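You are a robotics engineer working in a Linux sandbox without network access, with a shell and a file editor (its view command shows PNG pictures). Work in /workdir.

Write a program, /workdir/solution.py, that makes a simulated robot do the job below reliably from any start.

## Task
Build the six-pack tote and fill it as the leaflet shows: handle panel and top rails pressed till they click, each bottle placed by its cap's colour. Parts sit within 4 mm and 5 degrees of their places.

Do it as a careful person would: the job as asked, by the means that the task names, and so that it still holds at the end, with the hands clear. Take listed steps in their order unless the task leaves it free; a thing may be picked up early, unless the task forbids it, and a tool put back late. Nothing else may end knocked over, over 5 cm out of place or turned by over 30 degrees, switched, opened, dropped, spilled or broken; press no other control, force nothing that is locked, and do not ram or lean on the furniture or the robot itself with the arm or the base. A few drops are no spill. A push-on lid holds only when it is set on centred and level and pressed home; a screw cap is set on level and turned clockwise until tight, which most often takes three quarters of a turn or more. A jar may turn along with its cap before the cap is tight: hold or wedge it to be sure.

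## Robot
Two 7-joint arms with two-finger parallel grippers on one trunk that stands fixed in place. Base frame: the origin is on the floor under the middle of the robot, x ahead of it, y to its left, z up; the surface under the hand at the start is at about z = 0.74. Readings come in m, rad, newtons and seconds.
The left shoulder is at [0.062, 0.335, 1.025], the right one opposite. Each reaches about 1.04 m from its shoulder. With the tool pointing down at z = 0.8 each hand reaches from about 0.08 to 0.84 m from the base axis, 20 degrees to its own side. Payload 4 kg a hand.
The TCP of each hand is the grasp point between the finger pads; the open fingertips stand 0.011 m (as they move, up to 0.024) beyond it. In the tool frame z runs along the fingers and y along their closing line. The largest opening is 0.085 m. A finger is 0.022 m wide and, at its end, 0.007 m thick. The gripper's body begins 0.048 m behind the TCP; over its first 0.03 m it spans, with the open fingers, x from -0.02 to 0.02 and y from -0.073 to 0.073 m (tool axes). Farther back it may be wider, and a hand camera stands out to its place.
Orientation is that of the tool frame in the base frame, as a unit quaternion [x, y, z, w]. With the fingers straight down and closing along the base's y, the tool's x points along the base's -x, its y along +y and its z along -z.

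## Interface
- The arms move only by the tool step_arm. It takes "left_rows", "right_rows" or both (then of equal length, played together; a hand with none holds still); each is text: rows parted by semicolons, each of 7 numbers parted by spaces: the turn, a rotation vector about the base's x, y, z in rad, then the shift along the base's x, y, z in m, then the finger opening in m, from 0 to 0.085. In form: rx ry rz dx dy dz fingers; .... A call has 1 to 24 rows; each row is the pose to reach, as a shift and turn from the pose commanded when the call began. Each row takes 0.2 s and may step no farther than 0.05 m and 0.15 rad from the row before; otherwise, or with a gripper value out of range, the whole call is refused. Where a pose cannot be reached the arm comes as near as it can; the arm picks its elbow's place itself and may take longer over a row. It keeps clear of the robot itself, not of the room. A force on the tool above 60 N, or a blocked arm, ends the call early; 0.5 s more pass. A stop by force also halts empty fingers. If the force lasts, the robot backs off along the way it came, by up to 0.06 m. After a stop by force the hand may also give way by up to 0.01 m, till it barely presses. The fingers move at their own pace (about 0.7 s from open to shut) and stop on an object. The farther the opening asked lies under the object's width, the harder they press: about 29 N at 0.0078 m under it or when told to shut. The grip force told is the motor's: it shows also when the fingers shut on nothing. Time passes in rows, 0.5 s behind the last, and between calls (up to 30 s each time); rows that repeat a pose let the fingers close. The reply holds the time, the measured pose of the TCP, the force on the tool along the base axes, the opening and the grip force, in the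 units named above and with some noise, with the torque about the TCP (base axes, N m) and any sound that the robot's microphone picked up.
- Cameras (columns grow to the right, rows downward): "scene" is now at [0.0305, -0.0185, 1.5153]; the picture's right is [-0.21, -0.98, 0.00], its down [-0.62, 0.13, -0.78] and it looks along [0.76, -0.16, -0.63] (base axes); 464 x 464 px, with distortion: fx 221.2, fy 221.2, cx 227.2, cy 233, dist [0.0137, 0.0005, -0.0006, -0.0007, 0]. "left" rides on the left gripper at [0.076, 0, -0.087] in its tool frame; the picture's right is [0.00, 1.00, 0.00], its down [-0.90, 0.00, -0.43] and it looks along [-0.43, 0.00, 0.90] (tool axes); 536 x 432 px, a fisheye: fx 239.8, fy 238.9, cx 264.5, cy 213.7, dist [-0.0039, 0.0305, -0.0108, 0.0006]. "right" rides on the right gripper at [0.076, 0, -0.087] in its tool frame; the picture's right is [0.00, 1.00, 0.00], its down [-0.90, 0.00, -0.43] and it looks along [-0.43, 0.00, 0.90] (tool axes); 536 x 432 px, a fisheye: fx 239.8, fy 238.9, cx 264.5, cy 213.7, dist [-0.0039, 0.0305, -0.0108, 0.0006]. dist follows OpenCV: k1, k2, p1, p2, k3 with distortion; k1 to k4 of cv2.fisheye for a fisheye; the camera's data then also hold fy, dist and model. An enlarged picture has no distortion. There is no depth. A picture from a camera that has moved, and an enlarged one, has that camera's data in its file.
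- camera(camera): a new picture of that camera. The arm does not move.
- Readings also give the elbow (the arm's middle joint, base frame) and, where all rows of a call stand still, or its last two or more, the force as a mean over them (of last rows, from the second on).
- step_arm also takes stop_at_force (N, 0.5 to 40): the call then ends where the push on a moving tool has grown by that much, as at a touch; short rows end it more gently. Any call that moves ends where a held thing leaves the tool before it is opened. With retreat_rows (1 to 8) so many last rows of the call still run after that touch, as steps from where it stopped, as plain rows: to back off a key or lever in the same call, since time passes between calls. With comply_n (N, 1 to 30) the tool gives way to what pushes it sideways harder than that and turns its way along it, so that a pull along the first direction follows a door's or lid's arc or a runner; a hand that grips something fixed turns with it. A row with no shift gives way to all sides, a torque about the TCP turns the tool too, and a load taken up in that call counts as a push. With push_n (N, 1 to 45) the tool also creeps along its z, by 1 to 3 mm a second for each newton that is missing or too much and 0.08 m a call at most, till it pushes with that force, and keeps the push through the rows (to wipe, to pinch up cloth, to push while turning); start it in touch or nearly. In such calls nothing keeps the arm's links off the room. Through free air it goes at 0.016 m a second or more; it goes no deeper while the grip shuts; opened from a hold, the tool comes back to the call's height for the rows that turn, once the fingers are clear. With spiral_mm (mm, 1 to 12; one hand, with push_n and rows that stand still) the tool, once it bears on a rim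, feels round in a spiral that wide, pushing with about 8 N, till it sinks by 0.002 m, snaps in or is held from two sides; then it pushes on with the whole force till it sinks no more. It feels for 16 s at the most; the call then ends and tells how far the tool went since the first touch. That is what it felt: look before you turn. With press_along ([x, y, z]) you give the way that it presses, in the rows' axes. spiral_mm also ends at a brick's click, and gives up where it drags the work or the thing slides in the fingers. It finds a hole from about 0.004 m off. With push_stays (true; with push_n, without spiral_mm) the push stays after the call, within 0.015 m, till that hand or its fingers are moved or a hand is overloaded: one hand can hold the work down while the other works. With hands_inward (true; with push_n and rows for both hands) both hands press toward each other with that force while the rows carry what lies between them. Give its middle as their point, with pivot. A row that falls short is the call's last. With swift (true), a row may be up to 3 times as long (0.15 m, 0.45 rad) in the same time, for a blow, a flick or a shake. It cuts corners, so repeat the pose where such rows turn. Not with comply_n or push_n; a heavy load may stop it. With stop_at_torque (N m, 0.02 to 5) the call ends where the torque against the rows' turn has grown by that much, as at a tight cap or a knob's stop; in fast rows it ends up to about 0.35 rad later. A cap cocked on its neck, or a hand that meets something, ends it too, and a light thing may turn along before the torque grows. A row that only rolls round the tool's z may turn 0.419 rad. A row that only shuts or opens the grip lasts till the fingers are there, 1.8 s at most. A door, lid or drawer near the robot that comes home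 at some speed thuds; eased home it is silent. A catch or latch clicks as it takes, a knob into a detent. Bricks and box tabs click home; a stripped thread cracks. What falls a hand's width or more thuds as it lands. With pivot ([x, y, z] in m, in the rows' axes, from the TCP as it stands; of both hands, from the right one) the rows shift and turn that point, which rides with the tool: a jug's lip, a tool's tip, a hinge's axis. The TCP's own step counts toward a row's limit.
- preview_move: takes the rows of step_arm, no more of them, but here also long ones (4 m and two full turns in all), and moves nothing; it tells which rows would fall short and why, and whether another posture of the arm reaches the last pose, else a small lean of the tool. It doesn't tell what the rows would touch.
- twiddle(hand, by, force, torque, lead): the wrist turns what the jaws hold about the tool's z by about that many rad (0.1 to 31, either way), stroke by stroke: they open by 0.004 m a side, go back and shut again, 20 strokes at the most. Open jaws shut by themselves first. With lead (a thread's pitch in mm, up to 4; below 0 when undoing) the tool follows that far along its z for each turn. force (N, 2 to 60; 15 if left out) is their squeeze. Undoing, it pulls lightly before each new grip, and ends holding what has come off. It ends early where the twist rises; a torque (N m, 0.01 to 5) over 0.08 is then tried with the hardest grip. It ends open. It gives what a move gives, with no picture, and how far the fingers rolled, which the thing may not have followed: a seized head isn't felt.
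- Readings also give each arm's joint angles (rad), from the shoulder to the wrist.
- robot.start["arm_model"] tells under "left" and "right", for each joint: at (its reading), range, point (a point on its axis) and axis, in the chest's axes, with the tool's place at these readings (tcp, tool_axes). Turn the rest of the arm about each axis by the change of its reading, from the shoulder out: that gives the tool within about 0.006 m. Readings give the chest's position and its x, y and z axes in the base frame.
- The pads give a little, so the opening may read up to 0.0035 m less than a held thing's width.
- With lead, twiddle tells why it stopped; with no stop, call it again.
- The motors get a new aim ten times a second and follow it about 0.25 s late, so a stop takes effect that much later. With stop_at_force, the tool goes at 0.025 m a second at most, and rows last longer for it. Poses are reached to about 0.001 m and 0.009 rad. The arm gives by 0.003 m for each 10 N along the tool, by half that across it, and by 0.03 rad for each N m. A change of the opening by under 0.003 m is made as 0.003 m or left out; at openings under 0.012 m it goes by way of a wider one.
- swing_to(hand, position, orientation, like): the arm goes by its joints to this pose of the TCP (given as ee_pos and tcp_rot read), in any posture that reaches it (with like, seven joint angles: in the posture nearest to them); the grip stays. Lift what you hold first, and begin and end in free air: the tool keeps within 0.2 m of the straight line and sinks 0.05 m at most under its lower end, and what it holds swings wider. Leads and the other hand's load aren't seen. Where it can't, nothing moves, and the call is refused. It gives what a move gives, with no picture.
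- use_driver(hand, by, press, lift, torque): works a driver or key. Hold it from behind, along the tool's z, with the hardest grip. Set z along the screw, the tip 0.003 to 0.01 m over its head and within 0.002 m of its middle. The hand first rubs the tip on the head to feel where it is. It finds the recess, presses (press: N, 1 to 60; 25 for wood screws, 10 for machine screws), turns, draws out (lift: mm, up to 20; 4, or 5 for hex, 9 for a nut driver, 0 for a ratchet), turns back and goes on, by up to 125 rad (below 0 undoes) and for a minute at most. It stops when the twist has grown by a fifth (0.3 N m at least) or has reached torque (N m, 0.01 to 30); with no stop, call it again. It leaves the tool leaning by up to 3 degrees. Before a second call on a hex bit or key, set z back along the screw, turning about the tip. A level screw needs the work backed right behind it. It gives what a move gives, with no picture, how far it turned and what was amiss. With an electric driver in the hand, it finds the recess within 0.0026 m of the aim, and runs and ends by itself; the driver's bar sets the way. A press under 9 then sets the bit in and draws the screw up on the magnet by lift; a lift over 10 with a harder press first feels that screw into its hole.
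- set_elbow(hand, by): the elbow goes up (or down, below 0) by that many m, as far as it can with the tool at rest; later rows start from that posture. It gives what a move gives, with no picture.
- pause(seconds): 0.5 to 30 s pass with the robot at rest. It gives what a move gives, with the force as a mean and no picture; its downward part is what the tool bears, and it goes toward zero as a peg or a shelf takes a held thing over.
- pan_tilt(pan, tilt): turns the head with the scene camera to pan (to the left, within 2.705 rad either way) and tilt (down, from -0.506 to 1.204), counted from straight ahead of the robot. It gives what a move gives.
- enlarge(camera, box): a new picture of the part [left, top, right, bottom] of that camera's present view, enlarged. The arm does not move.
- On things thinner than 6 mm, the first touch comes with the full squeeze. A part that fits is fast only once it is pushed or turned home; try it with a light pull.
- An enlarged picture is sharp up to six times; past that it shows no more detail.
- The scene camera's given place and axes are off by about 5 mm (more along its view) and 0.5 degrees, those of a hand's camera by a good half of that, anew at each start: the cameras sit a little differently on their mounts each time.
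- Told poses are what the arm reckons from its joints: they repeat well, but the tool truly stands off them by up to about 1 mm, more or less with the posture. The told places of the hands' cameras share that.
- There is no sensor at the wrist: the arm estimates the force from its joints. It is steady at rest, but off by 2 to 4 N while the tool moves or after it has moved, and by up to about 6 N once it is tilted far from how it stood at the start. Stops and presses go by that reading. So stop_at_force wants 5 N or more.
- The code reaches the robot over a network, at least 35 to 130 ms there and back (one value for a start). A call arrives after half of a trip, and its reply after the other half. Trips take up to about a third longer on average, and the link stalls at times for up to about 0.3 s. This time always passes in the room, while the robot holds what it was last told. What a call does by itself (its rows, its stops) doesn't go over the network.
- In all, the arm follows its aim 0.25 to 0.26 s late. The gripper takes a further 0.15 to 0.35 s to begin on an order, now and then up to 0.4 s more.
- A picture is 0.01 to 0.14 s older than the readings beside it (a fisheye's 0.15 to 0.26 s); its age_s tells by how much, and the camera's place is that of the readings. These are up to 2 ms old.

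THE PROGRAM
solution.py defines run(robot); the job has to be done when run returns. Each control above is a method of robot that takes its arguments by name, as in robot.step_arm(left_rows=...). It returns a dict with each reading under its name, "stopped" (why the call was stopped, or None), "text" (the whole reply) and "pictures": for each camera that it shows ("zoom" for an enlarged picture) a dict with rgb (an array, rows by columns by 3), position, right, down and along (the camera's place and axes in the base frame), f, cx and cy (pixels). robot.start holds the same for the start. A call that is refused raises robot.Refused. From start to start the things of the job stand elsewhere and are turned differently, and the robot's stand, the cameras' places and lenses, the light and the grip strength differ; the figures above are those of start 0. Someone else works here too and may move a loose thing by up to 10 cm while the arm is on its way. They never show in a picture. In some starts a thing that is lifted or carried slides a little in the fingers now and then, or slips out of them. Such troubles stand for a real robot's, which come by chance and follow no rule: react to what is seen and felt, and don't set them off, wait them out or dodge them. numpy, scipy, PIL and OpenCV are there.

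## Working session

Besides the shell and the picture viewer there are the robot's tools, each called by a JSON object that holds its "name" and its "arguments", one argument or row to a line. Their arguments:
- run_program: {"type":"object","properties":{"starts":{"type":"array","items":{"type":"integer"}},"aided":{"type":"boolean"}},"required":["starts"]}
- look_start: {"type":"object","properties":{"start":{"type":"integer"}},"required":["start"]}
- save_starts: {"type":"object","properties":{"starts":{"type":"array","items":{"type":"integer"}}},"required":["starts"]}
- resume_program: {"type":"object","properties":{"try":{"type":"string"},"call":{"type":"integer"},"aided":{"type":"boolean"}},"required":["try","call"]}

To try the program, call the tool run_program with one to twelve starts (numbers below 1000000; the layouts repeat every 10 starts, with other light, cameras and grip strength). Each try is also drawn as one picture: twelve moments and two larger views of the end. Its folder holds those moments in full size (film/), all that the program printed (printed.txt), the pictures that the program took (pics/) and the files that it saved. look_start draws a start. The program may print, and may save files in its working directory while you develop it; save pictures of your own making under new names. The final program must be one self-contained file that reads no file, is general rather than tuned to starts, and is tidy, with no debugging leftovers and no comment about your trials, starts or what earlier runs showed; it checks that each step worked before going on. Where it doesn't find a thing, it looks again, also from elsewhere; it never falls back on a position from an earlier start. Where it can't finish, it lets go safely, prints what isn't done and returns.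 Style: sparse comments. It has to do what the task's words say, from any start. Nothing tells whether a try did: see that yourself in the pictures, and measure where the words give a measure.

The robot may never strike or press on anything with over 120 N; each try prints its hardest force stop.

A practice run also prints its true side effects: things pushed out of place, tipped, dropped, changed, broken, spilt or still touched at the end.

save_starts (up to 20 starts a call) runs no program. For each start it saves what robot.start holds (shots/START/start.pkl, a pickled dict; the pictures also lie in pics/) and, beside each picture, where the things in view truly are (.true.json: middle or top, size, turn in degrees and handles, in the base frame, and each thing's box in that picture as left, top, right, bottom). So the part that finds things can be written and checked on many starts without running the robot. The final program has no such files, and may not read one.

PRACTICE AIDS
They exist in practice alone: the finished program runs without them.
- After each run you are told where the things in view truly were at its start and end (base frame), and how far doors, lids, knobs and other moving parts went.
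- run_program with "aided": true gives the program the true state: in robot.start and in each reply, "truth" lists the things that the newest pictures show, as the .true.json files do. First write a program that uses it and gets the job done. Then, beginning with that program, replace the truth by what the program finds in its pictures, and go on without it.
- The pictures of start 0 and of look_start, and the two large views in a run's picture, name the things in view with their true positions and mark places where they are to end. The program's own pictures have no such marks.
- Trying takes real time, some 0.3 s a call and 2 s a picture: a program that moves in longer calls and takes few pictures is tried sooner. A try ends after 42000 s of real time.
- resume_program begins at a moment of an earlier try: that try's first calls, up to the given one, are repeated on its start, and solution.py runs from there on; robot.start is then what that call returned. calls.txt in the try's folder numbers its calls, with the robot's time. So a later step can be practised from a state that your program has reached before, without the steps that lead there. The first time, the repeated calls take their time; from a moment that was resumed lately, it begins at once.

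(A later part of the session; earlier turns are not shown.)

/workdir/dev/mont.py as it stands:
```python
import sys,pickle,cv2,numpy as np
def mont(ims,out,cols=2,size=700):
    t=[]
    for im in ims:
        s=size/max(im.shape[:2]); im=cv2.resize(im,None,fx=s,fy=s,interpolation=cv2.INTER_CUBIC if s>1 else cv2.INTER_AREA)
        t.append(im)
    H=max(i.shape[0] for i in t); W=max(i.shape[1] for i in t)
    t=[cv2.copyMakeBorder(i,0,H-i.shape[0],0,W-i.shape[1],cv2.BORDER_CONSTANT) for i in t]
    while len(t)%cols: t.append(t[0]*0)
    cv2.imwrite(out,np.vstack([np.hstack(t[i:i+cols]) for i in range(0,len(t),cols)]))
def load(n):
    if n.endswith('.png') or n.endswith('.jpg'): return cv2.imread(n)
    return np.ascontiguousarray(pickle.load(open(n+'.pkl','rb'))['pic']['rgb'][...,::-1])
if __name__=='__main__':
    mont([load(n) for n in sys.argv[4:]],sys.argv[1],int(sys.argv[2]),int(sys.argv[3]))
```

View /tmp/m.png

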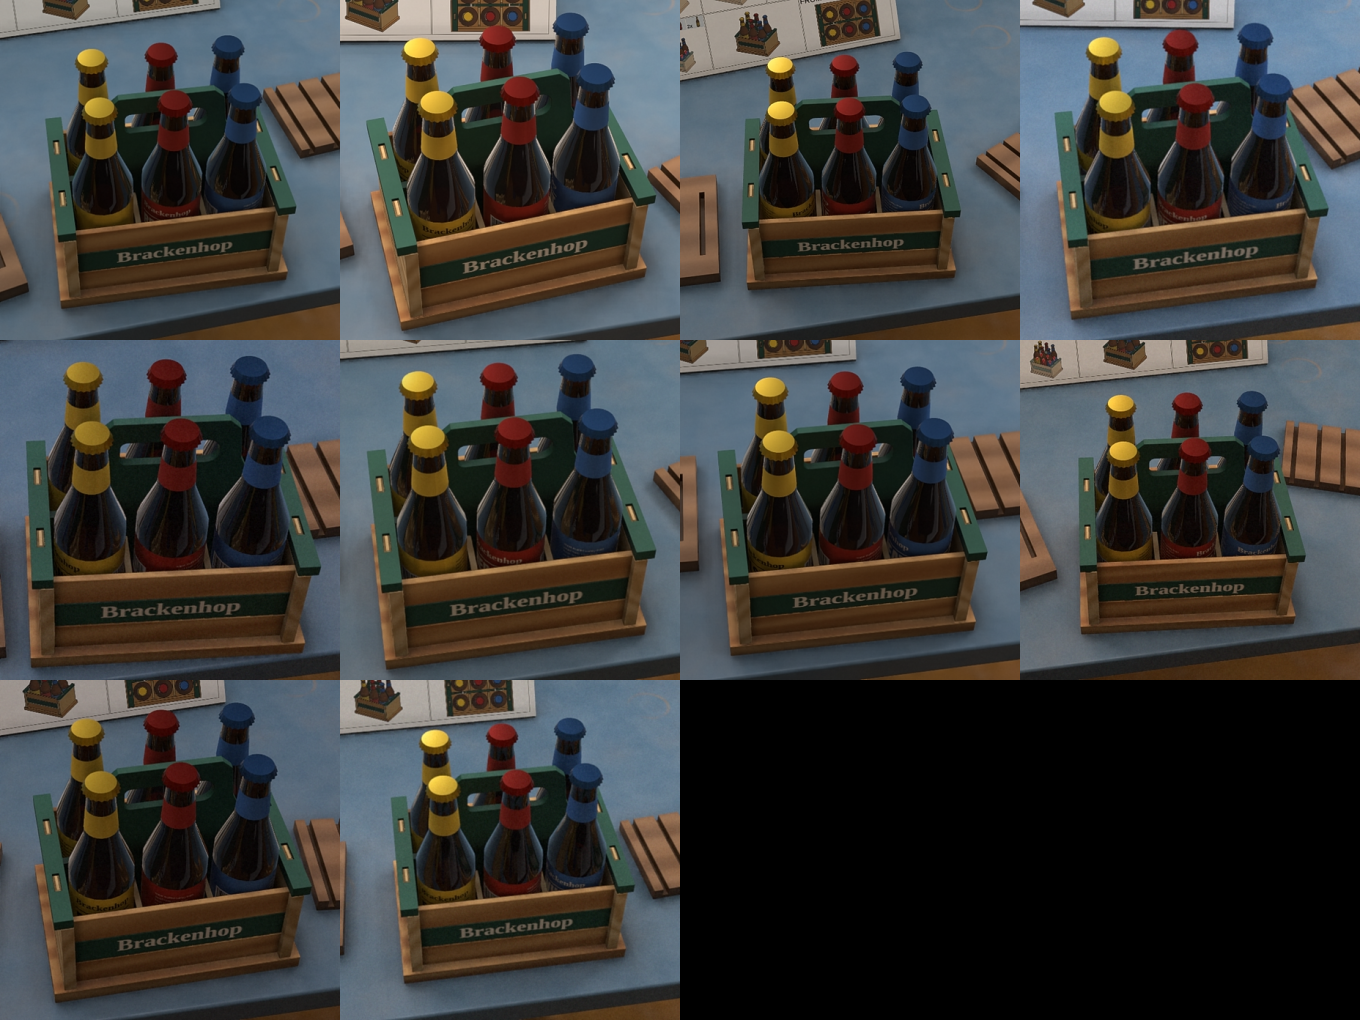

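```bash
cd /workdir && cmp solution.py dev/final_v37_tested.py && echo same && wc -l solution.py && cat /tmp/seq2.py && cat /tmp/seqs.txt | cut -c1-1500 && ls runs | tail -12
```

```text
same
2904 solution.py
import sys,re,glob,os,json
def seq(d):
    L=[l.split() for l in open(d+'/calls.txt')]
    pics=sorted(((int(os.path.basename(f).split('_')[0]),os.path.basename(f).split('_')[1][:-4],f) for f in glob.glob(d+'/pics/*.png')))
    pics=[p for p in pics if p[0]>0]
    toks=[]; k=0
    for l in L:
        n=l[3]
        if n in('camera','enlarge'): toks.append([{'l':'L','r':'R','s':'S','z':'z'}[pics[k][1][0]],pics[k][2],l[0],l[1]]); k+=1
        elif n=='step_arm':
            if toks and toks[-1][1] is None and toks[-1][0].isdigit(): toks[-1][0]=str(int(toks[-1][0])+1)
            else: toks.append(['1',None,l[0],l[1]])
        elif n!='set_elbow': toks.append([{'swing_to':'W','pan_tilt':'T','pause':'P'}[n],None,l[0],l[1]])
    return toks
def around(d,pat):
    t=seq(d); s=''.join(x[0] for x in t); i=s.index(pat); pos=0; out=[]
    for x in t:
        if i<=pos<i+len(pat): out.append(x)
        pos+=len(x[0])
    return out
if __name__=='__main__':
    o=around(sys.argv[1],sys.argv[2]); print(' '.join('%s@%s/%s'%(x[0],x[2],x[3]) for x in o),file=sys.stderr); print(' '.join(x[1] for x in o if x[1]))
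220 1135 417 417 2 0 2
1W1WSTSzz3L1L1L5R4R1R1zzzzzzzzzzzzzzzzzzzzzzz2Rz8R1zz2Rz5zzzzz2Rz5zzzzzzz3Rz8R1zzzz4Lz13zLR3zzz5zLR2zLR8zz4Lz10zLR4zzz4zLR2zLR5zz3Rz12zLR1zzR2zLR2zLR7zz3Lz11zLR1zLz2zLR2zLR7zz2Lz15zLR4zzz7zLR2zLR2zLR7zz2zR7zR1zz2Rz10zLR3zzR4zLR2zLR2zLR7zz2Rz10zLR1zzR7zLR2zLR2zLR5zz4Rz12zLR4zzR7zLR1zLR2zLR8zz4Rz11zLR4zzR6zLR1zLR2zLR4zz6zz3Rz8zLR4zzR7zLR1zLR2zLR2zz4Rz12zLR2zzR7zLR1zLR2zLR4zz2Rz1zzzzz2Rz8zLR3zzR5zLR2zLR4zz2zR7zR1zz2Rz9zLR4zzR3zLR2zLR4zz3zR5zR3zz3Rz9zLR1zzR6zLR2zLR4zz3Rz10zLR3zzz6zLR2zLR4zz4Rz10zLR4zzz6zLR2zLR6zz3Lz9zLR4zLz6zLR2zLR5zz3Lz11zLR4zLz6zLR2zLR8zz3Lz9zLR2zLz6zLR2zLR5zzzz3L4R1
221 1211 425 425 2 0 2
1W1WSTSzz3L3L1L4R4R1R1zzzzzzzzzzzzzzzzzzzzzzzzz4Lz8L4zz4Rz5zzz4Rz5zzzzzzz4Rz5zzz2Rz8R3zz4Rz8R3zzzz3Lz12zLR4zzz5zLR2zLR6zz3Lz13zLR4zzz2zLR2zLR7zz4Rz11zLR4zzz5zLR2zLR7zz3Lz9zLR4zzz4zLR2zLR5zz2Lz10zLR4zzz7zLR2zLR2zLR4zz2zR5zR1zz4Rz11zLR2zzR5zLR2zLR2zLR8zz4Rz11zLR4zzR7zLR2zLR2zLR7zz4Rz11zLR4zzR6zLR1zLR4zzR7zLR1zLR2zLR8zz4Rz12zLR4zzR7zLR1zLR2zLR5zz3Rz10zLR4zzR5zLR1zLR2zLR6zz3Rz12zLR4zzR6zLR1zLR2zLR5zz3Rz10zLR1zzR3zLR2zLR4zz2zR6zR1zz4Lz12zLR4zLz5zLR2zLR6zz3zR7zR3zz3Lz8zLR3zLz6zLR2zLR7zz3Rz11zLR4zzR4zLR2zLR6zz3Rz10zLR4zzz6zLR2zLR6zz3Rz13zLR4zzz5zLR2zLR7zz3Lz9zLR4zLz6zLR2zLR5zz3Lz9zLR4zLz6zLR2zLR5zz3L4R1
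222 1187 413 413 5 0 2
1W1WSTSzz2L3L1L4R4R1R1zzzzzzzzzzzzzzzzzzzzzzz2Rz1zzzzzzz2Rz12R1zz2Rz5zzzzzzz3Rz8R3zz2Rz8R3zzzz3Lz13zLR4zzz6zLR2zLR7zz1W1Lz11zLR4zzz5zLR2zLR7zz3Lz12zLR4zzz5zLR2zLR6zz3Lz10zLR4zLz3zLR2zLR7zz1W1Lz11zLR4zzz4zLR2zLR2zLR4zz2zR7zR1zz4Rz10zLR4zzR7zLR2zLR2zLR7zz4Rz11zLR4zzR5zLR2zLR2zLR7zz4Rz11zLR3zzR7zLR1zLR2zLR6zz4Rz11zLR4zzR7zLR1zLR2zLR6zz3Rz10zLR4zzR7zLR1zLR2zLR6zz3Rz11zLR4zzR7zLR1zLR2zLR4zz4Rz11zLR2zzR5zLR2zLR5zz2zR7zR1zz2Rz16zLR4zzR2zLR2zLR6zz3zR6zR3zz3Lz8zLR4zLz4zLR2zLR5zz3Rz12zLR4zzz4zLR2zLR6zz3Rz12zLR2zzR6zLR2zLR6zz1W1Rz13zLR4zzR6zLR2zLR8zz3Lz9zLR2zzz6zLR2zLR6zz3Lz13zLR4zLz6zLR2zLR6zz3L4R1
223 1124 403 403 5 0 2
1W1WSTSzz2L3L1L4R4R1R1zzzzzzzzzzzzzzzzzzzzzzz2Rz8R1zz2Rz5zzz2Rz5zzzzzzzzz3Lz11zLR4zzz3zLR2zLR5zz1W1Lz9zLR1zzz6zLR2zLR4zz3Lz9zLR4zzz4zLR2zLR5zz4Lz11zLR2zLz2zLR2zLR7zz1W1Lz9zLR4zzz7zLR2zLR2zLR3zz2zR6zR1zz2Rz9zLR3zzR4zLR2zLR2zLR7zz4Rz10zLR4zzR4zLR2zLR2zLR6zz4Rz10zLR2zzR7zLR2zLR2zLR7zz4Rz10zLR3zzR7zLR1zLR2zLR3zz8zz8zz4Rz8zLR1zzR4zLR1zLR2zLR4zz4Rz10zLR4zzR7zLR1zLR2zLR4zz2Rz11zLR3zzR3zLR2zLR4zz2zR5zR1zz4Lz10zLR4zLz4zLR2zLR4zz3zR6zR3zz3Lz7zLR1zLz5zLR2zLR5zz3Rz9zLR4zzz4zLR2zLR4zz3Rz11zLR4zzz6zLR2zLR3W3zz3Rz11zLR4zzR6zLR2zLR6zz3Lz22zLR4zzz5zLR2zLR8zz3Lz12zLR4zzz6zLR2zLR5zz3L4R1
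224 1265 404 404 5 0 2
1W1WSTSzz3L1L1L5R4R1R1zzzzzzzzzzzzzzzzzzzzz2Rz12R1z4Rz6zzzz4Rz6zz2Rz8R3zz3Lz11zLR2zzz2zLR2zLR8z1W1Lz9zLR4zzz5zLR2zLR5z3Rz12zLR4zzz3zLR2zLR7z3Rz11zLR4zzR3zLR2zLR4z1W1Lz14zLR2zzz7zLR2zLR2zLR8z2zR7zR1z4Rz11zLR4zzR7zLR2zLR2zLR6z4Rz12zLR4zzR7zLR2zLR2zLR6z4Rz9zLR4zzR7zLR1zLR2zLR4z4Rz21zLR4zzR7zLR1zLR2zLR14z4Rz10zLR4zzR6zLR1zLR2zLR6z4Rz13zLR1zzR6zLR1zLR2zLR4z3Rz11zLR2zzR6zLR2zLR5z2zR4zR1z2Rz9zzzzz3L4R1z2Rz4zR11zR12zLR8zL22zLR1zLz4zLR2zLR6z4zR8zR4z3Lz9zLR4zLz6zLR2zLR6z3Rz9zzzzz3z4R4Rz12zLR4zzR6zLR2zLR7z4Rz11zLR4zzz6zLR2zLR5z1W1Rz14zLR4zzR3zLR2zLR8z3Lz9zLR2zLz6zLR2zLR7z3Lz11zLR4zzz6zLR2zLR6zzzz3L4R1
225 1137 412 412 3 0 2
1W1WSTSzz3L1L1L3R4R1R1zzzzzzzzzzzzzzzzzzzzzzz4Lz8L4zz2Rz5zzzzz2Rz5zzz4Rz7zzzzzzz2Rz8R1zzzz3Lz11zLR1zzz5zLR2zLR7zz1W1Lz10zLR4zzz5zLR2zLR5zz3Lz9zLR4zzz5zLR2zLR5zz3Lz11zLR2zLz4zLR2zLR7zz2Lz10zLR4zzz7zLR2zLR2zLR4zz2zR7zR1zz4Rz10zLR3zzR7zLR2zLR2zLR7zz4Rz12zLR4zzR7zLR2zLR2zLR6zz4Rz9zLR4zzR5zLR1zLR2zLR5zz4Rz11zLR4zzR6zLR1zLR2zLR5zz3Rz11zLR2zzR7zLR1zLR2zLR7zz3Rz11zLR2zzR7zLR1zLR2zLR3zzz2Rz9zLR1zzR2zLR2zLR4zz2zR5zR1zz4Lz9zLR4zLz5zLR2zLR5zz3zR7zR3zz3Lz9zLR4zLz6zLR2zLR5zz3Rz11zLR4zzR6zLR2zLR6zz3Rz9zLR1zzz6zLR2zLR6zz3Rz13zLR4zzR6zLR2zLR7zz3Lz12zLR4zLz4zLR2zLR8zz3Lz11zLR4zLz6zLR2zLR6zz3L4R1
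226 1366 487 487 5 0 2
1W1WSTSzz2L3L1L3R4R1R1zzzzzzzzzzzzzzzzzzzzzz2Rz8R3z4Rz8zzzzzz3Rz7zz3Rz6zz4Rz8R3zz3Lz11zLR4zzz6zLR1zLR4zzz6zLR2zLR6z1W1Lz13zLR1zzz5zLR2zLR6z3Lz13zzzzz1L2R1zz4Rz8R3zzzzzz1L2R1zzzzzz1L2R1zzzzzz1L2R1zzzzzz1L2R1zzzzzz1L2R1z4Rz5zzzzz1L2R4Rz4zR12zR3zLR7zL4zLR4zzz3zLR2zLR5zzzz3Lz11zLR4zzz5zLR2zLR7zz2Lz9zLR4zzz7zLR2zLR2zLR3z2zR7zR1z4Rz12zLR4zzR4zLR2zLR2zLR6z4Rz14zLR4zzR5zLR2zLR2zLR3W1z3Rz10zLR4zzR7zLR1zLR2zLR7z3Rz12zzzzz3L4R1z4Rz4zR6zLR4zzR7zLR1zLR2zLR4z3Rz12zLR4zzR7zLR1zLR2zLR6z3Rz12zLR4zzR4zLR1zLR2zLR4z4Rz11zLR3zzR2zLR2zLR4z2zR7zR1z2Rz10zLR3zzz4zLR2zLR5z3zR7zR3z3Lz7zLR4zLz6zLR2zLR5z3Rz9zLR4zzz6zLR2zLR4z3Rz10zLR1zzz5zLR2zLR6z3Rz5zR4R1z3Rz12zLR4zzR4zLR2zLR5z3Lz11zLR1zzz3zLR2zLR7z1W1Lz11zLR4zLz6zLR2zLR6zzzz3L4R1
227 1098 385 385 3 0 2
1W1WSTSzz3L3L1L5R4R1R1zzzzzzzzzzzzzzzzzzzzz2Rz10R1zz2Rz6zz3Rz5zzzz3Rz6zzzz4Lz11zLR4zzz5zLR2zLR5zz3Lz10zLR4zzz5zLR2zLR4zz4Rz11zLR4zzz5zLR2zLR6zz3Lz11zLR1zLz5zLR2zLR7zzz2Lz13zLR4zzz4zLR2zLR2zLR4z2zR5zR1z3Rz8zLR4zzR7zLR2zLR2zLR4z4Rz12zLR2zzR7zLR2zLR2zLR6z4Rz9zLR4zzR7zLR1zLR2zLR4z4Rz13zLR3zzR7zLR1zLR2zLR6z4Rz9zLR4zzR6zLR1zLR2zLR4z2Rz13zLR4zzR7zLR1zLR2zLR3z2Rz10zLR1zzz5zLR2zLR4zz2zR6zR1zz4Rz9zLR1zzR2zLR2zLR4z3zR6zR3z3Lz7zLR4zLz6zLR2zLR5z3Rz10zLR1zzR6zLR2zLR4z3Rz10zLR4zzR4zLR2zLR6z1W1Rz12zLR4zzR6zLR2zLR6z3Lz9zLR3zzz6zLR2zLR8z3Lz11zLR4zLz4zLR2zLR6zzzz3L4R1
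228 1127 392 392 5 0 2
1W1WSTSzz2L1L1L3R4R1R1zzzzzzzzzzzzzzzzzzzzz2Rz10R2z2Rz6zzzz2Rz6zz2Rz8R1zz3Lz11zLR4zzz4zLR2zLR8z1W1Lz10zLR4zzz5zLR2zLR4z4Rz11zLR4zzz5zLR2zLR6z4Lz11zLR1zzz5zLR2zLR7z1W1Lz10zLR2zzz7zLR2zLR2zLR4z2zR7zR1z2Rz11zLR4zzR6zLR2zLR2zLR1W4z2Rz11zLR2zzR4zLR2zLR2zLR7z2Rz10zLR3zzR7zLR1zLR2zLR5z2Rz14zLR4zzR4zLR1zLR2zLR5z4Rz9zLR1zzR7zLR1zLR2zLR4z4Rz11zLR4zzR7zLR1zLR2zLR4z4Rz9zzzzz2z3R5Rz9zLR4zzR3zLR2zLR4z2zR8zR1z4Lz10zLR1zLz5zLR2zLR5z3zR7zR3z3Rz8zLR4zzR6zLR2zLR4z3Rz9zLR3zzz2zLR2zLR3zzz6zLR2zLR4z4Rz9zLR4zzz6zLR2zLR6z3Lz8zLR4zLz4zLR2zLR5z3Lz11zLR4zLz5zLR2zLR7z3Lz10zLR4zLz6zLR2zLR6zz3L4R1
229 1129 401 401 6 0 2
1W1WSTSzz2L3L1L3R4R1R1zzzzzzzzzzzzzzzzzzzzzzz3Rz14R1zz2Rz5zzzzzzz2Rz8R1zzzz3Lz11zLR4zzz5zLR2zLR8zz1W1Lz10zLR4zzz5zLR2zLR4zz3Lz10zLR4zzz5zLR2zLR7zz3Lz9zLR4zzz3zLR2zLR5zz1W1Lz13zLR4zzz7zLR2zLR2zLR7zz2zR7zR1zz4Rz11zLR4zzR7zLR2zLR2zLR8zz4Rz9zLR4zzR5zLR2zLR2zLR4zz4Rz11zLR4zzR7zLR1zLR2zLR8zz4Rz10zLR1zzR4zLR1zLR2zLR2zz4Rz11zLR4zzR7zLR1zLR2zLR7zz4Rz10zLR3zzR7zLR1zLR2zLR2zz3Rz9zLR3zzR5zLR2zLR4zz2zR7zR1zz2Rz14zLR4zzR3zLR2zLR2zz3zR6zR3zz3Lz7zLR4zLz6zLR2zLR5zz3Rz10zLR4zzR6zLR2zLR4W3zz3Rz9zLR4zzz6zLR2zLR6zz1W1Rz13zLR4zzR6zLR2zLR8zz3Lz9zLR4zzz6zLR2zLR7zz3Lz10zLR4zLz3zLR2zLR6zzzz3L4R1
058_start218
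058_start219
059_start220
059_start221
059_start222
059_start223
059_start224
059_start225
059_start226
059_start227
059_start228
059_start229
```

```bash
cd /workdir && for s in 220 221 222 223 224 225 226 227 228 229; do echo "== $s"; cat runs/059_start$s/printed.txt | head -20; ls runs/059_start$s; done
```

```text
== 220
The tote is built and filled.
calls.txt
film
film.png
pics
printed.txt
solution.py
== 221
The tote is built and filled.
calls.txt
film
film.png
pics
printed.txt
solution.py
== 222
The tote is built and filled.
calls.txt
film
film.png
pics
printed.txt
solution.py
== 223
The tote is built and filled.
calls.txt
film
film.png
pics
printed.txt
solution.py
== 224
The tote is built and filled.
calls.txt
film
film.png
pics
printed.txt
solution.py
== 225
The tote is built and filled.
calls.txt
film
film.png
pics
printed.txt
solution.py
== 226
The tote is built and filled.
calls.txt
film
film.png
pics
printed.txt
solution.py
== 227
The tote is built and filled.
calls.txt
film
film.png
pics
printed.txt
solution.py
== 228
The tote is built and filled.
calls.txt
film
film.png
pics
printed.txt
solution.py
== 229
The tote is built and filled.
calls.txt
film
film.png
pics
printed.txt
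solution.py
```

```bash
cd /workdir && a=$(python3 /tmp/seq2.py runs/059_start224 "2Rz9zzzzz3L4R1z2Rz4zR") ; b=$(python3 /tmp/seq2.py runs/059_start224 "3Rz9zzzzz3z4R4Rz12zLR"); python3 dev/mont.py /tmp/m224a.png 5 320 $a; python3 dev/mont.py /tmp/m224b.png 5 320 $b
a=$(python3 /tmp/seq2.py runs/059_start226 "3Lz13zzzzz1L2R1zz4Rz8R") ; b=$(python3 /tmp/seq2.py runs/059_start226 "3Rz12zzzzz3L4R1z4Rz4zR"); c=$(python3 /tmp/seq2.py runs/059_start226 "3Rz5zR4R1z3Rz12zLR");  python3 dev/mont.py /tmp/m226a.png 5 320 $a; python3 dev/mont.py /tmp/m226b.png 5 320 $b; python3 dev/mont.py /tmp/m226c.png 5 320 $c
a=$(python3 /tmp/seq2.py runs/059_start228 "4Rz9zzzzz2z3R5Rz9zLR"); python3 dev/mont.py /tmp/m228a.png 5 320 $a; ls -la /tmp/m22*.png
```

```text
-rw-r--r-- 1 agent agent 2017409 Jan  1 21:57 /tmp/m224a.png
-rw-r--r-- 1 agent agent 2047642 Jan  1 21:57 /tmp/m224b.png
-rw-r--r-- 1 agent agent 2007465 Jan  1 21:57 /tmp/m226a.png
-rw-r--r-- 1 agent agent 1959750 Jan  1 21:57 /tmp/m226b.png
-rw-r--r-- 1 agent agent 1473109 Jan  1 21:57 /tmp/m226c.png
-rw-r--r-- 1 agent agent 2100251 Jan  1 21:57 /tmp/m228a.png2@776/1271.2 R@779/1276.1 z@780/1276.2 9@781/1277.2 z@790/1301.8 z@791/1302.1 z@792/1302.2 z@793/1302.4 z@794/1307.1 3@795/1311.0 L@798/1315.8 4@799/1320.3 R@803/1329.1 1@804/1332.4 z@805/1345.8 2@806/1353.5 R@809/1358.4 z@810/1358.5 4@811/1361.2 z@815/1367.0 R@816/1367.1
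3@973/1629.8 R@976/1633.3 z@977/1633.3 9@978/1634.4 z@987/1657.7 z@988/1658.0 z@989/1658.1 z@990/1658.2 z@991/1661.8 3@992/1665.7 z@995/1670.2 4@996/1673.8 R@1001/1682.6 4@1002/1686.0 R@1006/1705.4 z@1007/1705.4 12@1008/1706.5 z@1021/1744.7 L@1022/1744.8 R@1023/1744.9
3@259/443.1 L@262/450.2 z@263/450.3 13@264/451.5 z@277/478.9 z@278/479.1 z@279/479.4 z@280/479.6 z@281/483.9 1@282/489.3 L@283/489.4 2@284/494.2 R@286/499.6 1@287/504.8 z@288/517.9 z@289/521.2 4@290/524.8 R@294/531.9 z@295/532.1 8@296/533.2 R@304/548.8
3@747/1480.9 R@750/1486.8 z@751/1486.9 12@752/1488.9 z@764/1515.3 z@765/1515.6 z@766/1515.8 z@767/1516.1 z@768/1520.3 3@769/1524.0 L@773/1530.4 4@774/1534.8 R@778/1542.9 1@779/1546.3 z@780/1558.4 4@781/1560.8 R@785/1566.8 z@786/1567.0 4@787/1569.1 z@791/1575.2 R@792/1575.3
3@1193/2270.6 R@1196/2275.4 z@1197/2275.5 5@1198/2277.4 z@1203/2285.4 R@1204/2285.5 4@1205/2287.9 R@1209/2294.8 1@1210/2298.3 z@1211/2298.4 3@1212/2300.8 R@1216/2306.7 z@1217/2306.8 12@1218/2307.9 z@1232/2346.5 L@1233/2346.6 R@1234/2346.8
4@672/1151.3 R@676/1159.6 z@677/1159.7 9@678/1160.8 z@687/1182.1 z@688/1182.5 z@689/1182.6 z@690/1182.8 z@691/1184.4 2@692/1187.5 z@695/1192.4 3@696/1195.5 R@699/1203.2 5@700/1208.0 R@705/1230.0 z@706/1230.1 9@707/1231.1 z@716/1261.4 L@717/1261.5 R@718/1261.6
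```

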